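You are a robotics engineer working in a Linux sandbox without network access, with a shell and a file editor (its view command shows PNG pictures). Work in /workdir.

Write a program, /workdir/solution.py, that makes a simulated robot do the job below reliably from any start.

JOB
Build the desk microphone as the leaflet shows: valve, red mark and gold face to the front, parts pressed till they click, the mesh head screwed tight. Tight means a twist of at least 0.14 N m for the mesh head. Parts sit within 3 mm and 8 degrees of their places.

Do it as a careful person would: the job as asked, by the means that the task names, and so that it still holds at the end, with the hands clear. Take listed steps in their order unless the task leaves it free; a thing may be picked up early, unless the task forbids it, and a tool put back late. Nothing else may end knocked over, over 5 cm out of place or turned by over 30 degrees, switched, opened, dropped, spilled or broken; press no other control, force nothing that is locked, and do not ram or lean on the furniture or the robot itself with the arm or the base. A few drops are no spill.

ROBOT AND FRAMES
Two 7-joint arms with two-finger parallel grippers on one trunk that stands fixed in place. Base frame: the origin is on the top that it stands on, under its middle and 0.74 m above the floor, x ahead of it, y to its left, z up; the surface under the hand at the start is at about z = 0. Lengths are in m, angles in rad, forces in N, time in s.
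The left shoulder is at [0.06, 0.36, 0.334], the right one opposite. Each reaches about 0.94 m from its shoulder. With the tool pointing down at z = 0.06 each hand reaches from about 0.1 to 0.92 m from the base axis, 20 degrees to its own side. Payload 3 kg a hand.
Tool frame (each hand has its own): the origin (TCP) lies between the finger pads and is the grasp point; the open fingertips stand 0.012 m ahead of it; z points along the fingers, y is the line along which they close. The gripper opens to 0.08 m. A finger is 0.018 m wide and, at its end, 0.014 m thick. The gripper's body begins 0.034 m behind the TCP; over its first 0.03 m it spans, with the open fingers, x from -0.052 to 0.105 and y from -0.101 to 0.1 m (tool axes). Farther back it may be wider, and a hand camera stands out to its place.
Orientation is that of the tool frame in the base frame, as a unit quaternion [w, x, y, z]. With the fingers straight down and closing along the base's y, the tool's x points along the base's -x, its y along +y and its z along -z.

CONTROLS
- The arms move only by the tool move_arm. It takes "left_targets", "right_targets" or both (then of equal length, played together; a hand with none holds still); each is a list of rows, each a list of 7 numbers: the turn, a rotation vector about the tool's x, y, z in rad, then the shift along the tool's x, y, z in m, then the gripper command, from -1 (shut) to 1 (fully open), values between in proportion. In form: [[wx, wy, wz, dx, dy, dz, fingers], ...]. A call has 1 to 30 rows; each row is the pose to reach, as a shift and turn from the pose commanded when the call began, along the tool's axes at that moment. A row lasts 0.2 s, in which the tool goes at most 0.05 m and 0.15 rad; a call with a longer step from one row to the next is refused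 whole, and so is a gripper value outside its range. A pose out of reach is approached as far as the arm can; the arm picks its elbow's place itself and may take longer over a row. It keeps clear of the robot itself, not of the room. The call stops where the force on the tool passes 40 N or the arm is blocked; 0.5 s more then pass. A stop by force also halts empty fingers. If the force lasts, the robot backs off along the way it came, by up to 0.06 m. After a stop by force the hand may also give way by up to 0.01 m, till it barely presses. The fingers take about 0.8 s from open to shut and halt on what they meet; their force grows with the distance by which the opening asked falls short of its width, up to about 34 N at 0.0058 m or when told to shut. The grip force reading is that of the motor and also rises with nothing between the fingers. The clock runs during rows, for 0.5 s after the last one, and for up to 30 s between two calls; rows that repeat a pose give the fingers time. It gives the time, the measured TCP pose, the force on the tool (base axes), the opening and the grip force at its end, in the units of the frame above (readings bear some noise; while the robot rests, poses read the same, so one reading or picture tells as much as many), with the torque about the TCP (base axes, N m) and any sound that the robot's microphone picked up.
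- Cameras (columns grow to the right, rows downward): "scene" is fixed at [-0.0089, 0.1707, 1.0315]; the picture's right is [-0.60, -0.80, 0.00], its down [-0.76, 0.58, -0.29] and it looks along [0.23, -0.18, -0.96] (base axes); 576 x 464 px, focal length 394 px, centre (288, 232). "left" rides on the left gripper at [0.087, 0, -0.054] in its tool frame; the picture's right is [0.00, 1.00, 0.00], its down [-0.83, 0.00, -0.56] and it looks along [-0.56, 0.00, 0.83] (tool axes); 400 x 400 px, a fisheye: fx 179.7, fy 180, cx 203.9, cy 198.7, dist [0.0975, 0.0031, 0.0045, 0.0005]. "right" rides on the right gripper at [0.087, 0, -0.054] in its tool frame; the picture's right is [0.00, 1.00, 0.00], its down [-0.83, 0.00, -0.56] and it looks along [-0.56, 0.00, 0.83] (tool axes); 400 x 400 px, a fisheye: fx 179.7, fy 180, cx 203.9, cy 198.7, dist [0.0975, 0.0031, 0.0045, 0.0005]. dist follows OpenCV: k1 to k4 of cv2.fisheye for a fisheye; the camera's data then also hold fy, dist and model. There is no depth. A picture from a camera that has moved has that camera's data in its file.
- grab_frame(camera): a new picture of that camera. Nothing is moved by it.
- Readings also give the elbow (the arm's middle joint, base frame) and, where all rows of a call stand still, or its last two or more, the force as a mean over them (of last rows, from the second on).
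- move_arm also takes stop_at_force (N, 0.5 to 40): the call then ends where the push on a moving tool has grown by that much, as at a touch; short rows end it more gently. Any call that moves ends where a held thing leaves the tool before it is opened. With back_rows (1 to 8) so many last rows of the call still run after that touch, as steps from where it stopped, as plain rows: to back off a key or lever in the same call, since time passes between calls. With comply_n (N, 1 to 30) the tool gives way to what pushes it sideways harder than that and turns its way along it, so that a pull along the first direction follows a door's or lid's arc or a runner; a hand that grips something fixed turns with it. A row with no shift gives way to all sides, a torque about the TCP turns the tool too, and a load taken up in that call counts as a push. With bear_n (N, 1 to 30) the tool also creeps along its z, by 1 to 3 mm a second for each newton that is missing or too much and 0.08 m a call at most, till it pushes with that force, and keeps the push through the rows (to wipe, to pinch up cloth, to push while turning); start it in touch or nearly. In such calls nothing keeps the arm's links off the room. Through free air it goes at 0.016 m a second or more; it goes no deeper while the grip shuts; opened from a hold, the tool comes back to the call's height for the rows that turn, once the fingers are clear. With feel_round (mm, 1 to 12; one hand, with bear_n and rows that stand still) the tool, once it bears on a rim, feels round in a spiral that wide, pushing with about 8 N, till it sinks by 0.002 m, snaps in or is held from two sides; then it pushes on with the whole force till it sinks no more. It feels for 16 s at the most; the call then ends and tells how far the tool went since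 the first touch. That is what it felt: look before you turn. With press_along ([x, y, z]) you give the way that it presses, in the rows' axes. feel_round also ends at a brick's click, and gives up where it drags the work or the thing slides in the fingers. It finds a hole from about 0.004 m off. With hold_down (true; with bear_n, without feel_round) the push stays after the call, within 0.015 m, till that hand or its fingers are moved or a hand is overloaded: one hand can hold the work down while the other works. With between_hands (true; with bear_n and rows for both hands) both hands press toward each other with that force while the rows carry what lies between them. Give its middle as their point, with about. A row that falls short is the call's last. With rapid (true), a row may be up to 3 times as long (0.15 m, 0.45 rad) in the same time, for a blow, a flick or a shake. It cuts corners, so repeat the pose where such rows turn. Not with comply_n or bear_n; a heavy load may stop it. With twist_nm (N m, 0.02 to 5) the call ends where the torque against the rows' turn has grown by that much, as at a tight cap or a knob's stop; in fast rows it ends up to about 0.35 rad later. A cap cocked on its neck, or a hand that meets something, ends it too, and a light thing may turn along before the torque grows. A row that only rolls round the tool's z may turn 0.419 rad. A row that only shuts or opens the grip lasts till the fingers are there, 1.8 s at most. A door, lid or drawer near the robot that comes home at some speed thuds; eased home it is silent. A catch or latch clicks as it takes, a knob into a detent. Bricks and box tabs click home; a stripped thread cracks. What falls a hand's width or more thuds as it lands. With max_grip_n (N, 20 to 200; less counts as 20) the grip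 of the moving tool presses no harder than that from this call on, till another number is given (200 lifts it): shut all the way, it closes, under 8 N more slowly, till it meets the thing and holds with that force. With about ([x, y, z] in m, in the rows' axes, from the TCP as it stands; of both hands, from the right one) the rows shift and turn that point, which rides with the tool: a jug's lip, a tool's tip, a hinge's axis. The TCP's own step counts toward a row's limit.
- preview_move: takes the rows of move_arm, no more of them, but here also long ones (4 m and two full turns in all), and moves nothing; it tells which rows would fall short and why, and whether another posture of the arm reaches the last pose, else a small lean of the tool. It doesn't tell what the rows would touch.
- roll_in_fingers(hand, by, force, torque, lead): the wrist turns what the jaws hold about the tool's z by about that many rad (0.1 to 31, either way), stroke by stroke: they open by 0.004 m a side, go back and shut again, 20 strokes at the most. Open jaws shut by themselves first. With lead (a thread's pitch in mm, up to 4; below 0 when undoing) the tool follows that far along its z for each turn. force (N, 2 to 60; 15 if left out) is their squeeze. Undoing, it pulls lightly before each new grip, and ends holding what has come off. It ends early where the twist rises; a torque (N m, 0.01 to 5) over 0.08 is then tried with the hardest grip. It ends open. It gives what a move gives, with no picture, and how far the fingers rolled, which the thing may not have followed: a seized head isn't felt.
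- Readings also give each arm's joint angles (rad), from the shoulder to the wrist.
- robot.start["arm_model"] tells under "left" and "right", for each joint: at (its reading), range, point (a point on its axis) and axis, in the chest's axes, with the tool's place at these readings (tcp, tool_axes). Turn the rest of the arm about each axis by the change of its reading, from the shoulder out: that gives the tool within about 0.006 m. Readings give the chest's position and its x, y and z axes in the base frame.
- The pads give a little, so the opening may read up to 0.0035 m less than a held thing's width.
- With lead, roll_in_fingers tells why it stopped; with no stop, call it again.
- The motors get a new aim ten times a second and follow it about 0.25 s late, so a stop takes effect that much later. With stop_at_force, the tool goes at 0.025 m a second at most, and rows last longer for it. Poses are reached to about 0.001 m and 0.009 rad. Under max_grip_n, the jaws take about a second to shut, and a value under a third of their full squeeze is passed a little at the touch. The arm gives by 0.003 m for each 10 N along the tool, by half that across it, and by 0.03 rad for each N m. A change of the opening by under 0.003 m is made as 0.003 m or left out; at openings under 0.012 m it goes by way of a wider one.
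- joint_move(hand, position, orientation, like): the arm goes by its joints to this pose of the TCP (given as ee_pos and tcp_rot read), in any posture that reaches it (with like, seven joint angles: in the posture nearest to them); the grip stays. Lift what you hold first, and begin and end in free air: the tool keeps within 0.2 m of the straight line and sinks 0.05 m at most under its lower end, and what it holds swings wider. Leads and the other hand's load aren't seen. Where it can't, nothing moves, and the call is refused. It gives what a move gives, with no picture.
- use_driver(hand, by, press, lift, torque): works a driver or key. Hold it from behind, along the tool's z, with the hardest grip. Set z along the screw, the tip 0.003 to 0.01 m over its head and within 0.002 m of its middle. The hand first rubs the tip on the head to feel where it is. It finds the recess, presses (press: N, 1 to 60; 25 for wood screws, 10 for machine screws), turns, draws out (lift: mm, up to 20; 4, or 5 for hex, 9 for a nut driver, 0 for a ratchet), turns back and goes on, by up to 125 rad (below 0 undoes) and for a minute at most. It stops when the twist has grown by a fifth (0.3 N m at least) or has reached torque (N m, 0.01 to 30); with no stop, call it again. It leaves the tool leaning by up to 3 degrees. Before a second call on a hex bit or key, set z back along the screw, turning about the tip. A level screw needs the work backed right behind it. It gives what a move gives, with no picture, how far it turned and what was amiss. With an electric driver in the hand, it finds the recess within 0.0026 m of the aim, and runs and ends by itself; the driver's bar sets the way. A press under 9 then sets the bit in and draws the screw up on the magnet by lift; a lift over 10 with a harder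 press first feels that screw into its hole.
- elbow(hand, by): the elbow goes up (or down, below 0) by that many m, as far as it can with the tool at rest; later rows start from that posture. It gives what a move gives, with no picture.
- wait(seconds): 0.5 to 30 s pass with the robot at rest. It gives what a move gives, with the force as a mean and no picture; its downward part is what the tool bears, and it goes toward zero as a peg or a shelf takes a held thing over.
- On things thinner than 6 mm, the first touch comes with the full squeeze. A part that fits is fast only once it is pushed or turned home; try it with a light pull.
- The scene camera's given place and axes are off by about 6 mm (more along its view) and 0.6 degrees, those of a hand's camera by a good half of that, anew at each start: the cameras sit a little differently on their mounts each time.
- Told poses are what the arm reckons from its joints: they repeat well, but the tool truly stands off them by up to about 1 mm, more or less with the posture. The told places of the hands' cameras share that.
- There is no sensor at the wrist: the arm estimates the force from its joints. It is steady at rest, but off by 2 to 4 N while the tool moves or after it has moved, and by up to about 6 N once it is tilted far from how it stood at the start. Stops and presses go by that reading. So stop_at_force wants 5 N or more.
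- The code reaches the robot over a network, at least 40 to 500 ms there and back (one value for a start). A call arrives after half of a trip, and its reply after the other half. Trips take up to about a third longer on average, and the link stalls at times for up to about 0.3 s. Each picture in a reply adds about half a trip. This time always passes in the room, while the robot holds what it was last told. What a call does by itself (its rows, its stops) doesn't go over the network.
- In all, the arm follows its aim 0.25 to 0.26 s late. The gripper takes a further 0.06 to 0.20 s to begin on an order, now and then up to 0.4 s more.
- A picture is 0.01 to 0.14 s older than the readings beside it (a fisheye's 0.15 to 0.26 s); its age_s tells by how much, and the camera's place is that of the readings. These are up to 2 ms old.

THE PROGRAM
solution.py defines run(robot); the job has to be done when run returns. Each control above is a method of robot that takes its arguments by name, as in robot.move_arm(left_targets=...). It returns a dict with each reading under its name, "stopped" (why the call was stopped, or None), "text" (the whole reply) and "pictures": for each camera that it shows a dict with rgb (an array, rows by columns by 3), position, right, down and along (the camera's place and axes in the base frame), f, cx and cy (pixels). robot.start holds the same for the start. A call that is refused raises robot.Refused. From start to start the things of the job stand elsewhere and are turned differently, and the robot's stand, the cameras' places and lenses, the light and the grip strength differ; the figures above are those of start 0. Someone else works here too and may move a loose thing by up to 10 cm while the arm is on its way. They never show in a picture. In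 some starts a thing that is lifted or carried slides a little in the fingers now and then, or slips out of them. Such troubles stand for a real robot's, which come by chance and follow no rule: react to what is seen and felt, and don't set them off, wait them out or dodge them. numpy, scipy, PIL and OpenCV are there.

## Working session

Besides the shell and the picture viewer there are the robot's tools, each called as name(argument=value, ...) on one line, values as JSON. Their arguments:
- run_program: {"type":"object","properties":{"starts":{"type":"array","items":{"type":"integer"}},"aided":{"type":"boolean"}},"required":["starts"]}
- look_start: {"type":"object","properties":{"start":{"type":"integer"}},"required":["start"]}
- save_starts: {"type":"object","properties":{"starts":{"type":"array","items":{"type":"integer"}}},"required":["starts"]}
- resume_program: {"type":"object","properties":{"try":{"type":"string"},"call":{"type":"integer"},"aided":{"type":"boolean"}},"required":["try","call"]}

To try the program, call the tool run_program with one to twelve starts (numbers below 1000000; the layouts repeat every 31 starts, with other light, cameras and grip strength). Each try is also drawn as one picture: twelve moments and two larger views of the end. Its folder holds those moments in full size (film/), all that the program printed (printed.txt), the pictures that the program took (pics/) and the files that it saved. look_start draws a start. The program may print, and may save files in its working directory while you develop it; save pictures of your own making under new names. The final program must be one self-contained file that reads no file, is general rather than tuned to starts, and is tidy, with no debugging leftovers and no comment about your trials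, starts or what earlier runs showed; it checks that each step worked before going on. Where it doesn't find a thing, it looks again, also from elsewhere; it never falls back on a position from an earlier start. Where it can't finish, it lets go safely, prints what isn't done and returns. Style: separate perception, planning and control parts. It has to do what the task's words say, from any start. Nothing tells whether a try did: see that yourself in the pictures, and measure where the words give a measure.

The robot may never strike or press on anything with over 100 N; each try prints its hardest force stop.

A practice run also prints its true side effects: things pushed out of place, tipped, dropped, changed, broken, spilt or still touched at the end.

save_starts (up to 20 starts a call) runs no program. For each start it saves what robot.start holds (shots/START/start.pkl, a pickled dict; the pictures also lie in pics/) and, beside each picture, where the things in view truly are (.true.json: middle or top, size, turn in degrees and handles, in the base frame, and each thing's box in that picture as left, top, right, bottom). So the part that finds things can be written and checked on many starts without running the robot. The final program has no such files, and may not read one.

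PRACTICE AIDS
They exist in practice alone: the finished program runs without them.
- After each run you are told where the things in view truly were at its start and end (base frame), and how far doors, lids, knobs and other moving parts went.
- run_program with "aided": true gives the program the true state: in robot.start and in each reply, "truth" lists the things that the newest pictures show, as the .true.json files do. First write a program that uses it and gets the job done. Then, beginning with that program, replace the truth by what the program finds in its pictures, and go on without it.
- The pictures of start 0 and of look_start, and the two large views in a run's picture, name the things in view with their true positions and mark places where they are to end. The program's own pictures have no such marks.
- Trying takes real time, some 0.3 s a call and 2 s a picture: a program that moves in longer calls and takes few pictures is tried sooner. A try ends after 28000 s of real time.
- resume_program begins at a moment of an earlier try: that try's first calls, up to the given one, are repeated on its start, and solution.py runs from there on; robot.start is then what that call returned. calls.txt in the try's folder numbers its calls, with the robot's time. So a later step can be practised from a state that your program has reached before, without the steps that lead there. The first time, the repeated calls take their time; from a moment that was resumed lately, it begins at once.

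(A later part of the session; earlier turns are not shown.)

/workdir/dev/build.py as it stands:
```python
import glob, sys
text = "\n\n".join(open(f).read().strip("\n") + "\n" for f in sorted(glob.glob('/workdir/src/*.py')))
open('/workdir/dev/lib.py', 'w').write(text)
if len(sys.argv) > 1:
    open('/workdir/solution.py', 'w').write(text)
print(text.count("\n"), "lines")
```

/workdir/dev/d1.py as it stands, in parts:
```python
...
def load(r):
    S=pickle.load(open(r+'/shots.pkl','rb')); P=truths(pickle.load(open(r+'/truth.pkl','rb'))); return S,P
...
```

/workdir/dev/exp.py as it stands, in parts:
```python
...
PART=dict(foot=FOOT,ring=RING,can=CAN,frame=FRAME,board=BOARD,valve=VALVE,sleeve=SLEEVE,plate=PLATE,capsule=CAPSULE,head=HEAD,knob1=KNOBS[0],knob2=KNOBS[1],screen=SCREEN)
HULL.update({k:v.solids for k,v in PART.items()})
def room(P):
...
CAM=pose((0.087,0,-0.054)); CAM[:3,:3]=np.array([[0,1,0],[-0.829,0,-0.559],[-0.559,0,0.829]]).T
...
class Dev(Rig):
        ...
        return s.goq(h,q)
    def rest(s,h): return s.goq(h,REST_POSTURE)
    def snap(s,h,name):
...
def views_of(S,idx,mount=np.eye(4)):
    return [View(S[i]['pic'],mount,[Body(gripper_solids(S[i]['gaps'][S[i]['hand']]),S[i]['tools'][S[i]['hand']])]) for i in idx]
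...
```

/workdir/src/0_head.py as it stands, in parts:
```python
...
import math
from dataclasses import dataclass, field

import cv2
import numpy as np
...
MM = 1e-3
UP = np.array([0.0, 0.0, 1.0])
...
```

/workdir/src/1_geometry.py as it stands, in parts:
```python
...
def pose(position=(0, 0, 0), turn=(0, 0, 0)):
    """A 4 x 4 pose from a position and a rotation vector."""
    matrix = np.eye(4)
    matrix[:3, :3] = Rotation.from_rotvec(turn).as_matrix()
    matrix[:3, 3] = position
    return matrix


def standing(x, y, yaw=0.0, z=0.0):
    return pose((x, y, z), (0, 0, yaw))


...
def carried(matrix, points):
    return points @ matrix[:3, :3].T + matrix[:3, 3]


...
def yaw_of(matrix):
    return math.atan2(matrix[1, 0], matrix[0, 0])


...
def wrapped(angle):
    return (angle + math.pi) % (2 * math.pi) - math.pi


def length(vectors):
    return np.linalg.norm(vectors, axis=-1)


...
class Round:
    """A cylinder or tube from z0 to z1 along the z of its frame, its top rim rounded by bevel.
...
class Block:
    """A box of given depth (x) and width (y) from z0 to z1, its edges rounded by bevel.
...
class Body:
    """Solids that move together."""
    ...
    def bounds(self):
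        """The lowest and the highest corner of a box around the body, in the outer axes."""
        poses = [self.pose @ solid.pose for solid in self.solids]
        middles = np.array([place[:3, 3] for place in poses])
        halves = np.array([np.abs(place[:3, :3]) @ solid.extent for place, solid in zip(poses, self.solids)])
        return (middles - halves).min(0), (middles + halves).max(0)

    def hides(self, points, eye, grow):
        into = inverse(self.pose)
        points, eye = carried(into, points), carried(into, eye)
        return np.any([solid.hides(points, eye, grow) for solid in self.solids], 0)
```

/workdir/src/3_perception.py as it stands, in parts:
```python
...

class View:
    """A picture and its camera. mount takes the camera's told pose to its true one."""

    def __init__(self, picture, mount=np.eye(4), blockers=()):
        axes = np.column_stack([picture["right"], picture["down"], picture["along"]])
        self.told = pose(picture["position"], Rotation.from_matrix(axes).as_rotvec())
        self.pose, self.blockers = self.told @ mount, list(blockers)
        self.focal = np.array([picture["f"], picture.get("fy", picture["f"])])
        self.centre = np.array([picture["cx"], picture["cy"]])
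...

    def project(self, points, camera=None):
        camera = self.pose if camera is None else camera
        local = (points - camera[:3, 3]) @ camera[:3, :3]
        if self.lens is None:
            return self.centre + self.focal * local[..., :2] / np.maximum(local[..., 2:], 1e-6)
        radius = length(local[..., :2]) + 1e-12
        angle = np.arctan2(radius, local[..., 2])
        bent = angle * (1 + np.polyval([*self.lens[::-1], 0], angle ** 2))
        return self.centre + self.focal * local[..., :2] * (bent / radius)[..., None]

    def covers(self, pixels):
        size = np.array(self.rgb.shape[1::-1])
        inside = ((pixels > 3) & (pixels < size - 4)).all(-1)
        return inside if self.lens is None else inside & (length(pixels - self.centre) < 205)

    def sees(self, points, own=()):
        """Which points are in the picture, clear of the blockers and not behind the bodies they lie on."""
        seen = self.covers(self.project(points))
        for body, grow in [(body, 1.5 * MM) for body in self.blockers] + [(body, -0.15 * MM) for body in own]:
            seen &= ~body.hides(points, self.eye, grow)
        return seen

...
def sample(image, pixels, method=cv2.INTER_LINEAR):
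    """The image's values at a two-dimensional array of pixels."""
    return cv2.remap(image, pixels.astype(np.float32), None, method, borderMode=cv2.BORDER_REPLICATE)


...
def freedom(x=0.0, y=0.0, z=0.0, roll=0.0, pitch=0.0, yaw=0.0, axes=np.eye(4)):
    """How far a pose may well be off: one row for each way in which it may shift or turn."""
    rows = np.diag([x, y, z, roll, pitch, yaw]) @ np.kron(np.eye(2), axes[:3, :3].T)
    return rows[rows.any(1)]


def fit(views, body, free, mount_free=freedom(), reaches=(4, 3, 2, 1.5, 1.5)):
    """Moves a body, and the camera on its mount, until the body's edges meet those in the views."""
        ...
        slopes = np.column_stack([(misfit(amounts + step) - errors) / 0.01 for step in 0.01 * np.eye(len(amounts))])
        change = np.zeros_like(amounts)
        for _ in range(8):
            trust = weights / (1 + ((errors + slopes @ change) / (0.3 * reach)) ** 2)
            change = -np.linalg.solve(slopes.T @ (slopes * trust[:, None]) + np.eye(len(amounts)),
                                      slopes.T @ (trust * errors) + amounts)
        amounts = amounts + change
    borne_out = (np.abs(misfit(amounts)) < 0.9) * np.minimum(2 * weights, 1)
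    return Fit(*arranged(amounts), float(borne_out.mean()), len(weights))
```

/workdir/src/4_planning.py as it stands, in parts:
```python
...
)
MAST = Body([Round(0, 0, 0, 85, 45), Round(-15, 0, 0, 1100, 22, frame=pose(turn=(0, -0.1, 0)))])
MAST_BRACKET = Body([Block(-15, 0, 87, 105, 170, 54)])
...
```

```bash
cd /workdir; cat > src/2_kit.py <<'E'
# ======================================================================================
# The kit
# ======================================================================================

FACING = pose(turn=(0, math.pi / 2, 0))  # for solids whose axis runs from front to back
ANY_SIDE = tuple(range(0, 360, 15))


@dataclass(frozen=True, eq=False)
class Thing:
    name: str
    solids: list                 # the first one gives its plan
    colour: tuple = ()           # light, warmth and greenness against the bench, each with its spread
    level: float = 0             # the height at which that colour fills its plan (mm)
    keyed: bool = False          # whether its turn about z matters

    def at(self, place):
        return Body(self.solids, place)


@dataclass(frozen=True, eq=False)
class Part(Thing):
    seat: tuple = (0, 0, 0)      # its place when home, in the foot's frame (mm)
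    entry: float = 0             # how far above the seat it meets what takes it (mm)
    grip: tuple = (0, 0, 0)      # where the fingers hold it (mm)
    width: float = 0             # its width there (mm)
    headings: tuple = ANY_SIDE   # from where the hand may take it (degrees)
    clicks: bool = True          # whether a latch takes it when it is home
    slot: tuple = ()             # its place in the rack's frame (mm), if it stands there


BENCH_COLOUR = ((0.03, 0.2), (-0.01, 0.06), (0, 0.012))

FOOT = Thing("foot", [
    Block(0, 0, 0, 28, 124.5, 151.7, bevel=4, show="to"), Round(38, 54, 27, 28.2, 16, show="t"),
    Round(38, 54, 28, 35, 6, show="sb"), Round(12, 0, 28, 38, 10.4, show="ts"), Block(12, 0, 38, 50, 10, 10),
    Block(-47, 0, 28, 44, 16, 16, show="t"), Round(-40, 54, 28, 44, 2.5), Round(-40, -54, 28, 44, 2.5)],
    colour=((-0.38, 0.3), (-0.57, 0.08), (-0.01, 0.015)), level=28, keyed=True)
LEAFLET = Thing("leaflet", [
    Block(0, 0, -1, 0, 193, 420), Block(70, 0, 0, 265, 50, 420),
    Block(1, 0, 0, 300, 2, 420, show="tbso", frame=pose((-96.5 * MM, 0, 0), (0, math.radians(28), 0)))],
    colour=((0.25, 0.25), (-0.32, 0.06), (-0.02, 0.015)), keyed=True)
RACK = Thing("rack", [Block(0, 0, 0, 20, 48, 260, bevel=1, show="to")], keyed=True)

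RING = Part(
    "damper ring", [Round(0, 0, 0, 9.7, 25.1, hole=11.6, show="tbsh")],
    colour=((-0.1, 0.35), (0.74, 0.25), (0.02, 0.04)), level=9,
    seat=(12, 0, 28), entry=22, grip=(0, 0, 14), width=50, clicks=False)
CAN = Part(
    "transformer can", [Round(0, 0, 0, 31, 15), Round(0, 0, 31, 32, 14.1, show="t"), Round(0, 0, 12, 24, 15.15, show="tbs")],
    colour=((-0.1, 0.55), (-0.36, 0.12), (-0.025, 0.03)), level=31,
    seat=(38, 54, 28.5), entry=8, grip=(0, 0, 24), width=30)
FRAME = Part(
    "frame", [Round(0, 0, 0, 18.5, 26.9, show="tbso"), Round(0, 0, 18, 22.7, 24.3, show="to"),
              Round(-12, 0, 22, 29.4, 9.9, hole=4.8, show="th"),
              Block(6, 19.5, 24, 82, 8, 5.5, show="so"), Block(6, -19.5, 24, 82, 8, 5.5, show="so")],
    colour=((-0.1, 0.45), (-0.25, 0.1), (0.005, 0.02)), level=22, keyed=True,
    seat=(12, 0, 38), entry=12, grip=(6, 0, 68), width=45, headings=(0, 180))
BOARD = Part(
    "green board", [Block(0, 0, 0, 56.3, 1.6, 39.7, show="tso"), Block(3.5, 0, 15, 35, 5.5, 27)],
    colour=((-0.85, 0.35), (-0.2, 0.3), (0.5, 0.17)), level=40, keyed=True,
    seat=(18, 0, 61), entry=60, grip=(0, 0, 50), width=1.6, headings=(90, 270), clicks=False, slot=(0, 95, 8))
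VALVE = Part(
    "glass valve", [Round(0, 0, 14, 44, 9.5, bevel=8, show="tso"), Round(0, 0, 7.7, 14.4, 9.5, show="tbs"),
                    Round(0, 0, 0, 8, 4.5)],
    colour=((-0.25, 0.35), (-0.23, 0.12), (-0.02, 0.015)), level=30,
    seat=(0, 0, 61), entry=7, grip=(0, 0, 36), width=19, slot=(0, 30, 15))
SLEEVE = Part(
    "body sleeve", [Round(0, 0, 0, 69.9, 27.15, hole=25.05, show="tbsh")],
    colour=((-0.2, 0.3), (-0.08, 0.07), (0.025, 0.015)), level=35,
    seat=(12, 0, 56), entry=64, grip=(0, 0, 58), width=54, clicks=False)
PLATE = Part(
    "head plate", [Round(0, 0, 6.4, 16.5, 26.7, show="tbso"), Round(0, 0, 0, 6, 24.5), Round(0, 0, 15, 21.2, 23.5, show="t"),
                   Block(0, 0, 20, 21.3, 4, 9, show="t"), Block(-17.5, 0, 20, 21.3, 9, 6.5, show="t")],
    colour=((-0.85, 0.35), (-0.41, 0.09), (-0.05, 0.025)), level=17, keyed=True,
    seat=(12, 0, 120), entry=6, grip=(0, 0, 19), width=54)
CAPSULE = Part(
    "gold capsule", [Round(-33.6, 0, -6.1, 5.9, 15.9, show="tbs", frame=FACING),
                     Round(-33.6, 0, -6.15, -6.1, 12.1, show="b", frame=FACING),
                     Block(0, 0, 8, 18, 9.4, 15.4, show="so"), Block(0, 0, 0, 8, 3.6, 8.6)],
    colour=((-0.2, 0.45), (0.4, 0.3), (0.14, 0.08)), level=34, keyed=True,
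    seat=(12, 0, 133), entry=8, grip=(0, 0, 38), width=12, headings=(90, 270), slot=(0, -25, 12))
HEAD = Part(
    "mesh head", [Round(0, 0, 9, 62.5, 26.2, bevel=11, show="tso"), Round(0, 0, 0, 8.6, 27.1, show="tbs")],
    colour=((-0.3, 0.45), (-0.3, 0.15), (-0.035, 0.015)), level=45,
    seat=(12, 0, 139.5), entry=44, grip=(0, 0, 45), width=54, clicks=False)
KNOBS = [Part(
    f"{label} knob", [Round(0, 0, 0, 16.6, 11.1, bevel=1.3, show="tbso"), Round(0, 0, 16, 17, 7.8, show="t")],
    colour=((0.15, 0.35), (0, 0.25), (0.07, 0.06)), level=16,
    seat=(-40, side, 30), entry=14, grip=(0, 0, 16), width=22) for label, side in (("gain", 54), ("phones", -54))]
SCREEN = Part(
    "pop screen", [Round(-137.8, 0, -2.8, 2.8, 34.7, show="tbso", frame=FACING), Block(0, 0, 76.5, 103, 10.5, 12.5, show="sbo"),
                   Block(0, 0, 15, 17.5, 12, 12.5, show="t"), Block(0, 0, 0, 76, 3.6, 3.8, show="so")],
    colour=((-1.25, 0.35), (-0.33, 0.12), (-0.04, 0.025)), level=138, keyed=True,
    seat=(-47, 0, 29), entry=15, grip=(0, 0, 160), width=5.5, headings=(90, 270), slot=(0, -100, 5))

STEPS = [RING, CAN, FRAME, BOARD, VALVE, SLEEVE, PLATE, CAPSULE, HEAD, *KNOBS, SCREEN]
RED_MARK = np.array([-17.5, 0, 21]) * MM  # on the plate

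# The walls and the other jobs on the bench, in the frame of the rack, which is screwed down.
ROOM = [Block(85, -455, 0, 1500, 1500, 200), Block(515, 305, 0, 1500, 200, 2000), Round(-60, 748, 0, 70, 68),
        Block(-15, 955, 0, 200, 400, 200), Block(285, 925, 0, 270, 300, 300)]

MAST = Body([Round(0, 0, 0, 85, 45), Round(-15, 0, 0, 1100, 22, frame=pose(turn=(0, -0.1, 0)))])
MAST_BRACKET = Body([Block(-15, 0, 87, 105, 170, 54)])
ARM_BASES = Body([solid for side in (360, -360)
                  for solid in (Round(60, side, 0, 333, 70), Block(15, side, 0, 60, 190, 180))])
CAMERA = pose((0.087, 0, -0.054)) @ pose(turn=(0, -math.radians(34), 0)) @ pose(turn=(0, 0, math.pi / 2))


def gripper_solids(gap):
    side = gap / 2 / MM
    return [Block(0, 0, -100, -34, 44, 204)] + [
        Block(0, sign * (side + out), z0, z1, depth, width) for sign in (1, -1)
        for out, z0, z1, depth, width in ((7, -8, 12, 18, 14), (15, -34, -6, 21, 24))]
E
python - <<'E'
s=open('src/4_planning.py').read()
a=s.index('MAST = Body('); b=s.index('REST_POSTURE')
s=s[:a]+'\n'+s[b:]
open('src/4_planning.py','w').write(s)
s=open('src/0_head.py').read()
s=s.replace('from dataclasses import dataclass, field\n','from dataclasses import dataclass, field\nfrom functools import cached_property\n')
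open('src/0_head.py','w').write(s)
s=open('src/3_perception.py').read()
s=s.replace('''    def project(self, points, camera=None):''','''    @cached_property
    def colours(self):
        """Light, warmth and greenness of each pixel, less those of the bench."""
        red, green, blue = cv2.split(np.log(cv2.GaussianBlur(self.rgb, (0, 0), 0.8) + 0.03))
        colours = cv2.merge([(red + green + blue) / 3, red - blue, green - (red + blue) / 2])
        pixels = self.project(BENCH_GRID[40:150:4, 80:320:4].reshape(-1, 3))
        bench = sample(colours, pixels[self.covers(pixels)][None])[0]
        return colours - np.median(bench[bench[:, 1] >= np.median(bench[:, 1])], 0)

    def likeness(self, colour):
        """For each pixel, the chance that it shows this colour rather than the bench or anything else."""
        def density(colour):
            mean, spread = np.array(colour, np.float32).T
            return np.exp(-0.5 * (((self.colours - mean) / spread) ** 2).sum(-1)) / spread.prod()
        own = density(colour)
        return own / (own + density(BENCH_COLOUR) + 10)

    def project(self, points, camera=None):''')
s=s.replace('''class View:''','''GRID_STEP = 3 * MM
BENCH_GRID = np.dstack(np.meshgrid(np.arange(0, 0.72, GRID_STEP), np.arange(-0.62, 0.46, GRID_STEP), [0], indexing="ij"))


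class View:''')
s+='''

def colour_map(views, thing):
    """Over the bench's grid, how much the views show of a thing's colour at its level."""
    grid = BENCH_GRID + UP * thing.level * MM
    total, weights = np.zeros(grid.shape[:2]), np.full(grid.shape[:2], 0.1)
    for view in views:
        coarse = grid[2::4, 2::4]
        seen = view.sees(coarse.reshape(-1, 3)).reshape(coarse.shape[:2]).astype(float)
        weight = cv2.resize(seen, grid.shape[1::-1]) / length(grid - view.eye)
        total += weight * sample(view.likeness(thing.colour), view.project(grid))
        weights += weight
    return total / weights


def plan_filter(thing, yaw):
    """A filter for colour maps: the mean over the thing's plan less that over a band around it."""
    plan = thing.solids[0]
    steps = np.arange(-(count := int(length(plan.extent[:2]) / GRID_STEP) + 5), count + 1) * GRID_STEP
    points = np.dstack(np.meshgrid(steps, steps, [plan.pose[2, 3]], indexing="ij"))
    distance = Body([plan], standing(0, 0, yaw)).distance(points)
    inside, band = distance < 1 * MM, (distance > 3 * MM) & (distance < 12 * MM)
    return inside / inside.sum() - band / band.sum()


def colour_peaks(views, thing, others, count):
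    """The likeliest places of a standing thing by its colour, clear of the other bodies: (score, pose)."""
    picture = colour_map(views, thing)
    yaws = np.radians(np.arange(-90, 90, 6)) if isinstance(thing.solids[0], Block) else [0]
    scores = np.array([cv2.filter2D(picture, -1, plan_filter(thing, yaw)) for yaw in yaws])
    best = scores.max(0)
    rows, columns = np.nonzero((best == cv2.dilate(best, np.ones((7, 7)))) & (best > 0.05))
    peaks = sorted(((best[i, j], standing(*BENCH_GRID[i, j, :2], yaws[scores[:, i, j].argmax()]))
                    for i, j in zip(rows, columns)), key=lambda peak: -peak[0])
    room = 0.5 * thing.solids[0].extent[:2].min()
    return [(score, place) for score, place in peaks[:40]
            if all(body.distance(place[:3, 3] + UP * 8 * MM) > room for body in others)][:count]


def best_turn(views, thing, place):
    """The pose turned about its upright axis the way that suits the pictures best."""
    if thing is PLATE:
        turns = [place @ standing(0, 0, yaw) for yaw in np.radians(np.arange(0, 360, 3))]
        marks = np.array([carried(turn, RED_MARK) for turn in turns])
        redness = sum(view.sees(marks) * (sample(view.colours, view.project(marks)[None])[0] @ (0, 1, -2))
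                      for view in views)
        return turns[np.convolve(np.tile(redness, 3), np.ones(7), "same")[120:240].argmax()]
    step = 180 if isinstance(thing.solids[0], Block) else 10
    nearest = sorted(views, key=lambda view: length(view.eye - place[:3, 3]))[:4]
    fits = [fit(nearest, thing.at(place @ standing(0, 0, yaw)), freedom(2 * MM, 2 * MM, yaw=0.1), reaches=(3, 2))
            for yaw in np.radians(np.arange(0, 360, step))]
    return max(fits, key=lambda found: found.support).pose


def search(views, thing, others):
    """Looks for a thing standing anywhere on the bench. Returns the best fit, or None."""
    best, best_merit = None, 0
    for score, place in colour_peaks(views, thing, others, 5):
        if score + 1 <= best_merit:
            break
        free = freedom(5 * MM, 5 * MM, yaw=0.05 * thing.keyed)
        place = fit(views, Body(thing.solids[:3] if thing is not FRAME else thing.solids[:2], place), free, reaches=(6, 4, 3)).pose
        found = fit(views, thing.at(best_turn(views, thing, place) if thing.keyed else place), free, reaches=(3, 2, 1.5))
        found.colour = score
        if found.support + 0.5 * score > best_merit:
            best, best_merit = found, found.support + 0.5 * score
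    return best
'''
open('src/3_perception.py','w').write(s)
E
python dev/build.py; cd dev; python - <<'E'
import re
s=open('exp.py').read()
s=s.replace("HULL.update(","HULL['leaflet']=LEAFLET.solids\nHULL.update(")
open('exp.py','w').write(s)
E
python d2.py >/dev/null; cat > d9.py <<'E'
from look import *
DATA=pickle.load(open('D14.pkl','rb'))
print(CAMERA.round(3),CAM.round(3))
ORDER=[('sleeve',SLEEVE),('head',HEAD),('plate',PLATE),('ring',RING),('frame',FRAME),('can',CAN),('knob1',KNOBS[0]),('knob2',KNOBS[1])]
ROBOT=[MAST,MAST_BRACKET,ARM_BASES]
def err(P,n,T,keyed):
    ns=['knob1','knob2'] if n.startswith('knob') else [n]
    return '%.0f'%min(length(P[k][:2,3]-T[:2,3])*1000 for k in ns)+('/%.0f'%math.degrees(wrapped(yaw_of(T)-yaw_of(P[n]))) if keyed else '')
for r,S,P,V in DATA:
    t=time.time(); out=[]
    V0=views_of(S,[0,1])
    for v in V0+V: v.blockers+=ROBOT
    others=list(ROBOT)
    for n,th in(('foot',FOOT),('leaflet',LEAFLET),('board',BOARD)):
        pk=colour_peaks(V0,th,others,2); out.append(f"{n} {err(P,n,pk[0][1],1)} c{pk[0][0]:.2f}/{pk[1][0] if len(pk)>1 else 0:.2f}")
        if n!='board':
            f=search(V0,th,others); out.append(f'[{err(P,n,f.pose,1)} s{f.support:.2f}]')
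    others+=[FOOT.at(P['foot']),LEAFLET.at(P['leaflet'])]+room(P)
    for v in V: v.blockers+=others[3:5]
    print(r[-2:],*out,'%.1fs'%(time.time()-t)); out=[]
    for n,th in ORDER:
        pk=colour_peaks(V,th,others,3); f=search(V,th,others)
        out.append(f"{n[:5]} {err(P,n,f.pose,th.keyed)} s{f.support:.2f} c{f.colour:.2f}/{max([p[0] for p in pk if p[0]!=f.colour]+[0]):.2f}|")
        others.append(th.at(f.pose))
    print('  ',*out,'%.1fs'%(time.time()-t))
E
python d9.py
```

```text
999 lines
[[ 0.    -0.829 -0.559  0.087]
 [ 1.     0.     0.     0.   ]
 [ 0.    -0.559  0.829 -0.054]
 [ 0.     0.     0.     1.   ]] [[ 0.    -0.829 -0.559  0.087]
 [ 1.     0.     0.     0.   ]
 [ 0.    -0.559  0.829 -0.054]
 [ 0.     0.     0.     1.   ]]
31 foot 4/0 c0.81/0.36 [3/1 s0.64] leaflet 55/-2 c0.38/0.35 [1/1 s0.67] board 9/0 c0.45/0.09 1.8s
   sleev 2 s0.60 c0.29/0.27| head 4 s0.66 c0.38/0.46| plate 1/2 s0.83 c0.74/0.25| ring 1 s0.94 c0.71/0.07| frame 2/113 s0.45 c0.62/0.39| can 1 s0.83 c0.77/0.38| knob1 1 s0.70 c0.53/0.43| knob2 1 s0.67 c0.43/0.35| 14.3s
35 foot 7/1 c0.87/0.35 [5/1 s0.89] leaflet 10/3 c0.38/0.38 [1/-0 s0.84] board 4/24 c0.41/0.09 1.5s
   sleev 2 s0.63 c0.35/0.22| head 1 s0.76 c0.53/0.45| plate 1/-0 s0.80 c0.77/0.25| ring 0 s0.85 c0.73/0.07| frame 1/1 s0.62 c0.67/0.35| can 0 s0.83 c0.76/0.61| knob1 1 s0.74 c0.56/0.46| knob2 0 s0.76 c0.40/0.46| 14.7s
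36 foot 6/1 c0.77/0.35 [3/-0 s0.65] leaflet 8/2 c0.36/0.36 [6/-1 s0.63] board 7/0 c0.41/0.07 1.5s
   sleev 2 s0.69 c0.33/0.21| head 1 s0.82 c0.46/0.48| plate 1/2 s0.88 c0.77/0.33| ring 1 s0.98 c0.70/0.06| frame 2/-18 s0.47 c0.59/0.39| can 0 s0.89 c0.76/0.50| knob1 2 s0.75 c0.61/0.37| knob2 1 s0.65 c0.36/0.37| 13.3s
37 foot 4/0 c0.86/0.32 [1/0 s0.96] leaflet 2/-2 c0.40/0.38 [3/-1 s0.87] board 2/24 c0.41/0.09 1.3s
   sleev 3 s0.69 c0.33/0.29| head 1 s0.85 c0.51/0.47| plate 1/3 s0.79 c0.69/0.29| ring 1 s0.96 c0.72/0.06| frame 1/-1 s0.78 c0.70/0.34| can 1 s0.94 c0.72/0.54| knob1 2 s0.79 c0.60/0.56| knob2 2 s0.80 c0.56/0.39| 14.1s
39 foot 5/0 c0.89/0.34 [3/0 s0.66] leaflet 10/-2 c0.36/0.34 [19/-0 s0.86] board 5/0 c0.39/0.00 1.5s
   sleev 4 s0.61 c0.32/0.25| head 114 s0.32 c0.41/0.45| plate 2/1 s0.76 c0.62/0.34| ring 1 s0.83 c0.74/0.08| frame 2/-1 s0.71 c0.66/0.43| can 1 s0.77 c0.70/0.54| knob1 3 s0.72 c0.60/0.58| knob2 3 s0.69 c0.58/0.36| 13.3s
42 foot 2/-3 c0.84/0.34 [1/-0 s0.91] leaflet 6/-2 c0.41/0.40 [4/177 s1.00] board 7/0 c0.40/0.08 1.5s
   sleev 21 s0.45 c0.42/0.23| head 3 s0.75 c0.40/0.51| plate 1/3 s0.74 c0.72/0.25| ring 2 s0.89 c0.70/0.00| frame 1/-2 s0.61 c0.64/0.38| can 2 s0.90 c0.76/0.42| knob1 3 s0.76 c0.59/0.52| knob2 166 s1.00 c0.29/0.52| 14.8s
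46 foot 3/2 c0.73/0.70 [5/0 s0.63] leaflet 31/-3 c0.41/0.40 [13/0 s0.62] board 13/0 c0.50/0.06 1.6s
   sleev 3 s0.61 c0.39/0.27| head 1 s0.62 c0.49/0.54| plate 1/4 s0.82 c0.64/0.37| ring 1 s0.65 c0.47/0.00| frame 1/-1 s0.65 c0.70/0.36| can 1 s0.72 c0.73/0.56| knob1 3 s0.69 c0.65/0.69| knob2 2 s0.50 c0.69/0.41| 14.2s
48 foot 8/2 c0.82/0.38 [7/0 s0.67] leaflet 189/-86 c0.37/0.35 [6/0 s0.53] board 10/0 c0.39/0.08 1.6s
   sleev 2 s0.78 c0.30/0.19| head 1 s0.79 c0.44/0.42| plate 1/2 s0.91 c0.73/0.25| ring 2 s0.93 c0.73/0.09| frame 1/-0 s0.76 c0.65/0.35| can 2 s0.91 c0.77/0.53| knob1 1 s0.74 c0.60/0.55| knob2 1 s0.76 c0.55/0.38| 14.3s
52 foot 6/3 c0.79/0.36 [5/0 s0.75] leaflet 57/1 c0.38/0.35 [6/0 s0.79] board 5/0 c0.41/0.00 1.6s
   sleev 2 s0.81 c0.33/0.28| head 2 s0.85 c0.46/0.38| plate 1/5 s0.84 c0.66/0.23| ring 1 s0.93 c0.70/0.00| frame 1/-0 s0.80 c0.70/0.38| can 1 s0.84 c0.74/0.57| knob1 2 s0.75 c0.61/0.57| knob2 1 s0.74 c0.57/0.47| 15.2s
54 foot 7/-1 c0.85/0.36 [8/-0 s0.64] leaflet 14/3 c0.39/0.39 [12/1 s0.79] board 5/0 c0.47/0.17 1.5s
   sleev 3 s0.66 c0.35/0.19| head 0 s0.85 c0.43/0.40| plate 1/4 s0.87 c0.71/0.23| ring 1 s0.95 c0.72/0.05| frame 0/-0 s0.65 c0.71/0.35| can 1 s0.93 c0.76/0.49| knob1 1 s0.77 c0.61/0.56| knob2 1 s0.78 c0.56/0.36| 15.5s
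56 foot 4/0 c0.86/0.32 [3/0 s0.69] leaflet 4/-1 c0.43/0.40 [3/-0 s0.73] board 8/0 c0.49/0.10 1.7s
   sleev 10 s0.41 c0.31/0.20| head 1 s0.71 c0.48/0.45| plate 1/5 s0.81 c0.70/0.23| ring 0 s0.80 c0.67/0.08| frame 1/142 s0.47 c0.63/0.35| can 1 s0.86 c0.65/0.42| knob1 2 s0.68 c0.60/0.61| knob2 1 s0.58 c0.61/0.34| 15.3s
58 foot 5/-2 c0.82/0.29 [4/-0 s0.76] leaflet 33/0 c0.43/0.40 [15/-0 s0.58] board 3/18 c0.41/0.08 1.6s
   sleev 1 s0.70 c0.14/0.27| head 2 s0.87 c0.44/0.49| plate 2/3 s0.85 c0.73/0.20| ring 1 s0.93 c0.70/0.00| frame 0/-0 s0.71 c0.60/0.31| can 1 s0.89 c0.76/0.45| knob1 2 s0.76 c0.63/0.61| knob2 2 s0.73 c0.61/0.34| 15.6sTraceback (most recent call last):
  File "/workdir/dev/d2.py", line 34, in <module>
    a=np.vstack(l); print('%-8s'%k,len(l),*[np.percentile(a[:,j],[5,25,50,75,95]).round(2) for j in range(3)])
    return _nx.concatenate(arrs, 0, dtype=dtype, casting=casting)
           ~~~~~~~~~~~~~~~^^^^^^^^^^^^^^^^^^^^^^^^^^^^^^^^^^^^^^^
ValueError: need at least one array to concatenate
```

```bash
cd /workdir; python - <<'E'
s=open('src/2_kit.py').read()
s=s.replace("level: float = 0             # the height at which that colour fills its plan (mm)","levels: tuple = (0,)         # heights at which that colour fills its plan (mm)")
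s=s.replace('''    keyed: bool = False          # whether its turn about z matters
''','''    keyed: bool = False          # whether its turn about z matters
    yaws: tuple = (0,)           # the turns in which its plan is looked for (degrees)
''')
for a,b in (('level=28, keyed=True','levels=(28,), keyed=True, yaws=tuple(range(-90, 90, 6))'),('level=9','levels=(9,)'),('level=31','levels=(31,)'),('level=22','levels=(22,)'),('level=40','levels=(40,)'),('level=30','levels=(30,)'),
  ('level=35','levels=(5, 65)'),('level=17','levels=(17,)'),('level=34','levels=(34,)'),('level=45','levels=(15, 52)'),('level=16','levels=(16,)'),('level=138','levels=(138,)')):
    assert a in s; s=s.replace(a,b)
s=s.replace('Block(0, 0, -1, 0, 193, 420), Block(70, 0, 0, 265, 50, 420),','Block(-82, 0, -1, 0, 29, 420), Block(70, 0, 0, 265, 50, 420),')
s=s.replace('(-0.02, 0.015)), keyed=True)\nRACK','(-0.02, 0.015)), keyed=True, yaws=tuple(range(-45, 46, 3)))\nRACK')
open('src/2_kit.py','w').write(s)
s=open('src/3_perception.py').read()
s=s.replace("float(borne_out.mean()), len(weights))","float(borne_out.sum() / (len(weights) + 5)), len(weights))")
s=s[:s.index('def colour_map')]+'''def colour_map(views, thing):
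    """Over the bench's grid, how much the views show of a thing's colour at its levels."""
    total, weights = np.zeros(BENCH_GRID.shape[:2]), np.ones(BENCH_GRID.shape[:2])
    for view in views:
        likeness = view.likeness(thing.colour)
        for level in thing.levels:
            total += view.bench_weights * sample(likeness, view.project(BENCH_GRID + UP * level * MM))
            weights += view.bench_weights
    return total / weights


def plan_filter(thing, yaw):
    """A filter for colour maps: the mean over the thing's plan less that over a band around it."""
    plan = thing.solids[0]
    count = int((length(plan.extent) + length(plan.pose[:2, 3])) / GRID_STEP) + 5
    steps = np.arange(-count, count + 1) * GRID_STEP
    points = np.dstack(np.meshgrid(steps, steps, [plan.pose[2, 3]], indexing="ij"))
    distance = Body([plan], standing(0, 0, yaw)).distance(points)
    inside, band = distance < 1 * MM, (distance > 3 * MM) & (distance < 12 * MM)
    return inside / inside.sum() - band / band.sum()


def colour_peaks(views, thing, others, count):
    """The likeliest places of a standing thing by its colour, clear of the other bodies: (score, pose)."""
    picture, yaws = colour_map(views, thing), np.radians(thing.yaws)
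    scores = np.array([cv2.filter2D(picture, -1, plan_filter(thing, yaw)) for yaw in yaws])
    best = scores.max(0)
    rows, columns = np.nonzero((best == cv2.dilate(best, np.ones((7, 7)))) & (best > 0.05))
    peaks = sorted(((best[i, j], standing(*BENCH_GRID[i, j, :2], yaws[scores[:, i, j].argmax()]))
                    for i, j in zip(rows, columns)), key=lambda peak: -peak[0])
    room = 0.5 * thing.solids[0].extent[:2].min()
    return [(score, place) for score, place in peaks[:40]
            if all(body.distance(place[:3, 3] + UP * 8 * MM) > room for body in others)][:count]


def nearest_views(views, body, count=4):
    middle = np.mean(body.bounds(), 0)
    seeing = [view for view in views if view.sees(middle[None])[0]] or views
    return sorted(seeing, key=lambda view: length(view.eye - middle))[:count]


def best_turn(views, thing, place):
    """The pose turned about its upright axis the way that suits the pictures best."""
    if thing is PLATE:
        turns = [place @ standing(0, 0, yaw) for yaw in np.radians(np.arange(0, 360, 3))]
        marks = np.array([carried(turn, RED_MARK) for turn in turns])
        redness = sum(view.sees(marks) * (sample(view.colours, view.project(marks)[None])[0] @ (0, 1, -2))
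                      for view in views)
        return turns[np.convolve(np.tile(redness, 3), np.ones(7), "same")[120:240].argmax()]
    fits = [fit(views, thing.at(place @ standing(0, 0, yaw)), freedom(2 * MM, 2 * MM, yaw=0.1), reaches=(3, 2))
            for yaw in np.radians(np.arange(0, 360, {FOOT: 180, FRAME: 10}.get(thing, 360)))]
    return max(fits, key=lambda found: found.support).pose


def settled(views, thing, place):
    """The fit of a thing that stands roughly at a place, turned any way."""
    views, free = nearest_views(views, thing.at(place)), freedom(5 * MM, 5 * MM, yaw=0.05 * thing.keyed)
    place = fit(views, Body(thing.solids[:2] if thing is FRAME else thing.solids, place), free, reaches=(8, 6, 4, 3)).pose
    return fit(views, thing.at(best_turn(views, thing, place)), free, reaches=(3, 2, 1.5))


def search(views, thing, others):
    """Looks for a thing standing anywhere on the bench. Returns the best fit, or None."""
    peaks = colour_peaks(views, thing, others, 5)
    fits = [(settled(views, thing, place), score) for score, place in peaks if score > 0.45 * peaks[0][0]]
    for found, score in fits: found.colour = score
    return max(fits, key=lambda pair: pair[0].support + 0.5 * pair[1])[0] if fits else None
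'''
s=s.replace('''    def likeness(self''','''    @cached_property
    def bench_weights(self):
        """How much the view counts at each point of the bench's grid."""
        coarse = BENCH_GRID[2::4, 2::4] + UP * 0.03
        seen = self.sees(coarse.reshape(-1, 3)).reshape(coarse.shape[:2])
        return cv2.resize(seen / length(coarse - self.eye) ** 2, BENCH_GRID.shape[1::-1])

    def likeness(self''')
open('src/3_perception.py','w').write(s)
s=open('src/1_geometry.py').read()
s=s.replace('''        points, eye = carried(into, points), carried(into, eye)
''','''        points, eye = carried(into, points), carried(into, eye)
''')
open('src/1_geometry.py','w').write(s)
E
python dev/build.py; cd dev; sed -i 's/^print(CAMERA.*//' d9.py; python d9.py
```

```text
1009 lines
31 foot 4/0 c0.76/0.33 [3/1 s0.60] leaflet 2/1 c0.46/0.43 [1/1 s0.64] board 9/0 c0.43/0.29 1.3s
   sleev 2 s0.58 c0.42/0.24| head 9 s0.67 c0.51/0.31| plate 0/3 s0.73 c0.72/0.24| ring 1 s0.93 c0.70/0.07| frame 1/-0 s0.80 c0.63/0.39| can 1 s0.82 c0.76/0.32| knob1 1 s0.79 c0.53/0.39| knob2 1 s0.60 c0.39/0.30| 8.2s
35 foot 7/1 c0.82/0.32 [5/1 s0.85] leaflet 4/0 c0.47/0.14 [6/3 s0.50] board 5/0 c0.37/0.36 1.2s
   sleev 15 s0.42 c0.31/0.17| head 1 s0.75 c0.55/0.31| plate 0/2 s0.81 c0.77/0.26| ring 0 s0.76 c0.73/0.07| frame 1/0 s0.64 c0.67/0.32| can 0 s0.84 c0.75/0.51| knob1 1 s0.71 c0.56/0.42| knob2 0 s0.72 c0.39/0.42| 9.3s
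36 foot 6/1 c0.73/0.32 [3/-0 s0.62] leaflet 0/-1 c0.43/0.41 [6/-1 s0.59] board 7/0 c0.40/0.06 1.3s
   sleev 2 s0.67 c0.39/0.15| head 1 s0.78 c0.54/0.41| plate 1/3 s0.88 c0.78/0.24| ring 1 s0.94 c0.69/0.06| frame 1/1 s0.80 c0.59/0.50| can 1 s0.88 c0.74/0.48| knob1 2 s0.79 c0.60/0.41| knob2 1 s0.62 c0.30/0.41| 9.7s
37 foot 4/0 c0.82/0.29 [1/0 s0.92] leaflet 1/-2 c0.44/0.16 [4/-1 s0.77] board 8/0 c0.39/0.37 1.2s
   sleev 2 s0.68 c0.45/0.18| head 1 s0.84 c0.53/0.41| plate 1/2 s0.81 c0.66/0.30| ring 1 s0.94 c0.72/0.06| frame 1/-0 s0.79 c0.71/0.51| can 1 s0.89 c0.72/0.45| knob1 2 s0.80 c0.55/0.59| knob2 1 s0.76 c0.59/0.34| 7.3s
39 foot 5/0 c0.83/0.31 [6/1 s0.66] leaflet 7/-2 c0.44/0.42 [19/-0 s0.82] board 6/0 c0.37/0.00 1.2s
   sleev 3 s0.59 c0.45/0.19| head 2 s0.76 c0.41/0.41| plate 1/0 s0.76 c0.61/0.30| ring 1 s0.87 c0.73/0.09| frame 2/-0 s0.77 c0.65/0.53| can 1 s0.71 c0.69/0.44| knob1 3 s0.68 c0.58/0.60| knob2 3 s0.66 c0.60/0.31| 9.7s
42 foot 2/-3 c0.80/0.31 [1/-0 s0.88] leaflet 3/-2 c0.43/0.41 [4/-1 s0.93] board 7/0 c0.40/0.06 1.2s
   sleev 21 s0.49 c0.28/0.18| head 2 s0.71 c0.46/0.37| plate 1/2 s0.71 c0.72/0.25| ring 2 s0.96 c0.69/0.00| frame 1/-1 s0.66 c0.64/0.39| can 2 s0.93 c0.75/0.36| knob1 3 s0.73 c0.58/0.51| knob2 2 s0.69 c0.51/0.32| 10.3s
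46 foot 3/2 c0.70/0.65 [5/0 s0.62] leaflet 4/0 c0.45/0.22 [7/0 s0.95] board 13/0 c0.46/0.09 1.3s
   sleev 2 s0.53 c0.31/0.19| head 1 s0.64 c0.57/0.41| plate 1/3 s0.78 c0.61/0.23| ring 2 s0.64 c0.44/0.00| frame 1/-0 s0.68 c0.70/0.37| can 1 s0.75 c0.72/0.44| knob1 3 s0.75 c0.63/0.69| knob2 3 s0.53 c0.69/0.35| 8.7s
48 foot 8/2 c0.78/0.33 [7/0 s0.66] leaflet 5/-2 c0.37/0.15 [9/-0 s0.79] board 13/0 c0.36/0.00 1.1s
   sleev 1 s0.68 c0.38/0.15| head 1 s0.81 c0.50/0.34| plate 1/5 s0.88 c0.71/0.22| ring 2 s0.92 c0.73/0.10| frame 2/-0 s0.75 c0.64/0.41| can 2 s0.82 c0.77/0.50| knob1 1 s0.72 c0.59/0.53| knob2 1 s0.65 c0.53/0.35| 8.6s
52 foot 7/3 c0.75/0.32 [5/0 s0.73] leaflet 2/-2 c0.43/0.19 [6/0 s0.77] board 7/0 c0.39/0.36 1.2s
   sleev 1 s0.79 c0.36/0.18| head 2 s0.81 c0.48/0.32| plate 1/7 s0.81 c0.66/0.22| ring 1 s0.82 c0.70/0.00| frame 1/-0 s0.76 c0.70/0.39| can 2 s0.69 c0.74/0.44| knob1 2 s0.77 c0.60/0.56| knob2 0 s0.73 c0.56/0.38| 7.8s
54 foot 7/-1 c0.80/0.33 [8/-0 s0.62] leaflet 5/0 c0.32/0.29 [12/1 s0.90] board 5/0 c0.44/0.12 1.3s
   sleev 2 s0.68 c0.30/0.15| head 0 s0.80 c0.49/0.40| plate 1/5 s0.78 c0.70/0.28| ring 1 s0.92 c0.71/0.05| frame 0/-1 s0.68 c0.71/0.41| can 1 s0.93 c0.75/0.42| knob1 1 s0.78 c0.61/0.55| knob2 1 s0.71 c0.55/0.29| 10.0s
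56 foot 4/0 c0.81/0.28 [3/-0 s0.64] leaflet 2/-1 c0.49/0.14 [3/0 s0.93] board 7/0 c0.46/0.28 1.1s
   sleev 13 s0.43 c0.26/0.15| head 3 s0.73 c0.51/0.34| plate 1/4 s0.79 c0.68/0.20| ring 0 s0.73 c0.66/0.09| frame 1/-0 s0.78 c0.63/0.31| can 2 s0.82 c0.64/0.37| knob1 2 s0.60 c0.58/0.60| knob2 1 s0.51 c0.60/0.27| 7.4s
58 foot 5/-2 c0.77/0.26 [4/-0 s0.73] leaflet 4/0 c0.47/0.45 [3/-0 s0.90] board 5/0 c0.39/0.05 1.2s
   sleev 0 s0.72 c0.33/0.17| head 2 s0.83 c0.49/0.40| plate 2/5 s0.88 c0.72/0.27| ring 1 s0.96 c0.69/0.00| frame 0/-0 s0.78 c0.61/0.35| can 1 s0.92 c0.75/0.39| knob1 2 s0.82 c0.62/0.61| knob2 2 s0.80 c0.61/0.26| 9.6s
```

```bash
cd /workdir; df -h . | tail -1; cat dev/build.py; grep -h "heard" runs/01[0-2]_start9/printed.txt | cut -c1-150 | head -40; grep -h -A3 -E "^-----" runs/012_start9/printed.txt | cut -c1-150 | head -12
```

```text
/dev/vda        252G  3.1G   79G   4% /
import glob, sys
text = "\n\n".join(open(f).read().strip("\n") + "\n" for f in sorted(glob.glob('/workdir/src/*.py')))
open('/workdir/dev/lib.py', 'w').write(text)
if len(sys.argv) > 1:
    open('/workdir/solution.py', 'w').write(text)
print(text.count("\n"), "lines")
press          t 122.6 pos [288.3 -28.1  48.9] F [-0.8  1.1  1.5] M [-0.15, -0.23, 0.15] gap 28.9 grip 20.6 ['heard: snap', 'stops so far: 1, the hard
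press          t 155.4 pos [269.2 -83.  101.9] F [ 1.6  6.5 13. ] M [0.24, -0.08, -0.12] gap 44.5 grip 21.0 ['heard: snap', 'stops so far: 1, the hard
press          t 216.0 pos [248.7 -81.9  95.7] F [ 0.9  1.5 -3.9] M [-0.12, -0.22, -0.13] gap 18.0 grip 20.9 ['heard: snap', 'stops so far: 1, the har
press          t 302.4 pos [259.8 -83.4 138.8] F [ 1.  -0.7  1.1] M [0.05, 0.02, 0.09] gap 53.0 grip 19.5 ['heard: snap', 'stops so far: 2, the hardes
touch          t 330.5 pos [259.5 -83.2 174. ] F [ 1.8 -0.9 -4.3] M [-0.17, -0.17, 0.05] gap 11.9 grip 17.0 ['heard: snap', 'stops so far: 2, the hard
press          t 333.2 pos [260.3 -84.6 166.9] F [-0.7  0.8  0.1] M [-0.15, -0.21, -0.04] gap 11.9 grip 19.9 ['heard: pop, pop', 'stops so far: 2, the
ease           t 335.1 pos [260.  -83.4 169.4] F [0.4 1.3 0.4] M [0.0, -0.12, -0.17] gap 11.9 grip 19.3 ['heard: snap', 'stops so far: 2, the hardest 
touch          t 112.4 pos [287.8 -28.8  54.9] F [ 0.7  3.6 -4.4] M [-0.11, -0.15, 0.06] gap 28.6 grip 41.1 ['heard: snap']
bear 20        t 151.7 pos [267.4 -82.8 106.5] F [ 0.4  8.8 17.7] M [-0.03, -0.02, -0.09] gap 44.5 grip 41.1 ['heard: snap']
bear 17        t 227.7 pos [248.6 -81.5  97.8] F [-1.1  2.1 16.7] M [0.13, 0.01, -0.04] gap 17.7 grip 41.6 ['heard: snap']
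bear 20        t 317.9 pos [260.2 -83.5 139.5] F [-2.6  5.8 17.8] M [-0.1, -0.04, -0.02] gap 52.7 grip 41.5 ['heard: snap']
bear 20        t 350.5 pos [259.5 -83.9 173.9] F [-5.4  6.  17.8] M [0.07, -0.03, 0.08] gap 11.6 grip 41.3 ['heard: snap']
touch          t 386.0 pos [259.8 -82.3 186.2] F [-0.7  1.5  0.4] M [-0.01, 0.03, 0.11] gap 52.4 grip 40.7 ['heard: pop']
open           t 390.4 pos [259.7 -82.4 186.1] F [-0.2  0.7  0. ] M [0.02, 0.06, 0.09] gap 63.6 grip 0.0 ['heard: snap']
bear 17        t 553.9 pos [209.6 -26.8  48.2] F [-3.3 -3.2 17.8] M [-0.04, 0.01, 0.13] gap 21.1 grip 41.0 ['heard: snap']
touch          t 587.5 pos [234.  106.9  59.7] F [ 0.1 -0.4  0.6] M [-0.1, 0.0, -0.15] gap 20.7 grip 40.9 ['the left forearm leant on something, up to
bear 17        t 635.7 pos [201.5 -81.3 190.6] F [-2.   4.7 17.4] M [0.37, 0.01, 0.09] gap 5.4 grip 40.9 ['heard: snap', 'hardest press of base, trunk
----- knob1 call 328
right pitch -20 heading 71 73
lying [297. 129.   0.] [ 0.  0. 11.] fit [296.83 128.82   0.  ] [ 0.  0. 11.] 0.9 39
down           t 535.0 pos [297.2 128.9  18. ] F [-2.3  0.7 -0.1] M [0.01, -0.13, 0.11] gap 38.4 grip 0.0 []
--
----- knob2 call 359
left pitch 20 heading 48 88
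lying [243. 221.   0.] [  0.   0. -27.] fit [244.97 220.45   0.  ] [  0.   0. -27.] 0.53 49
down           t 575.8 pos [243.1 220.4  18.5] F [1.1 0.2 1.3] M [-0.04, 0.07, -0.04] gap 38.4 grip 0.1 []
--
----- screen call 393
left pitch 10 heading 270 268
```

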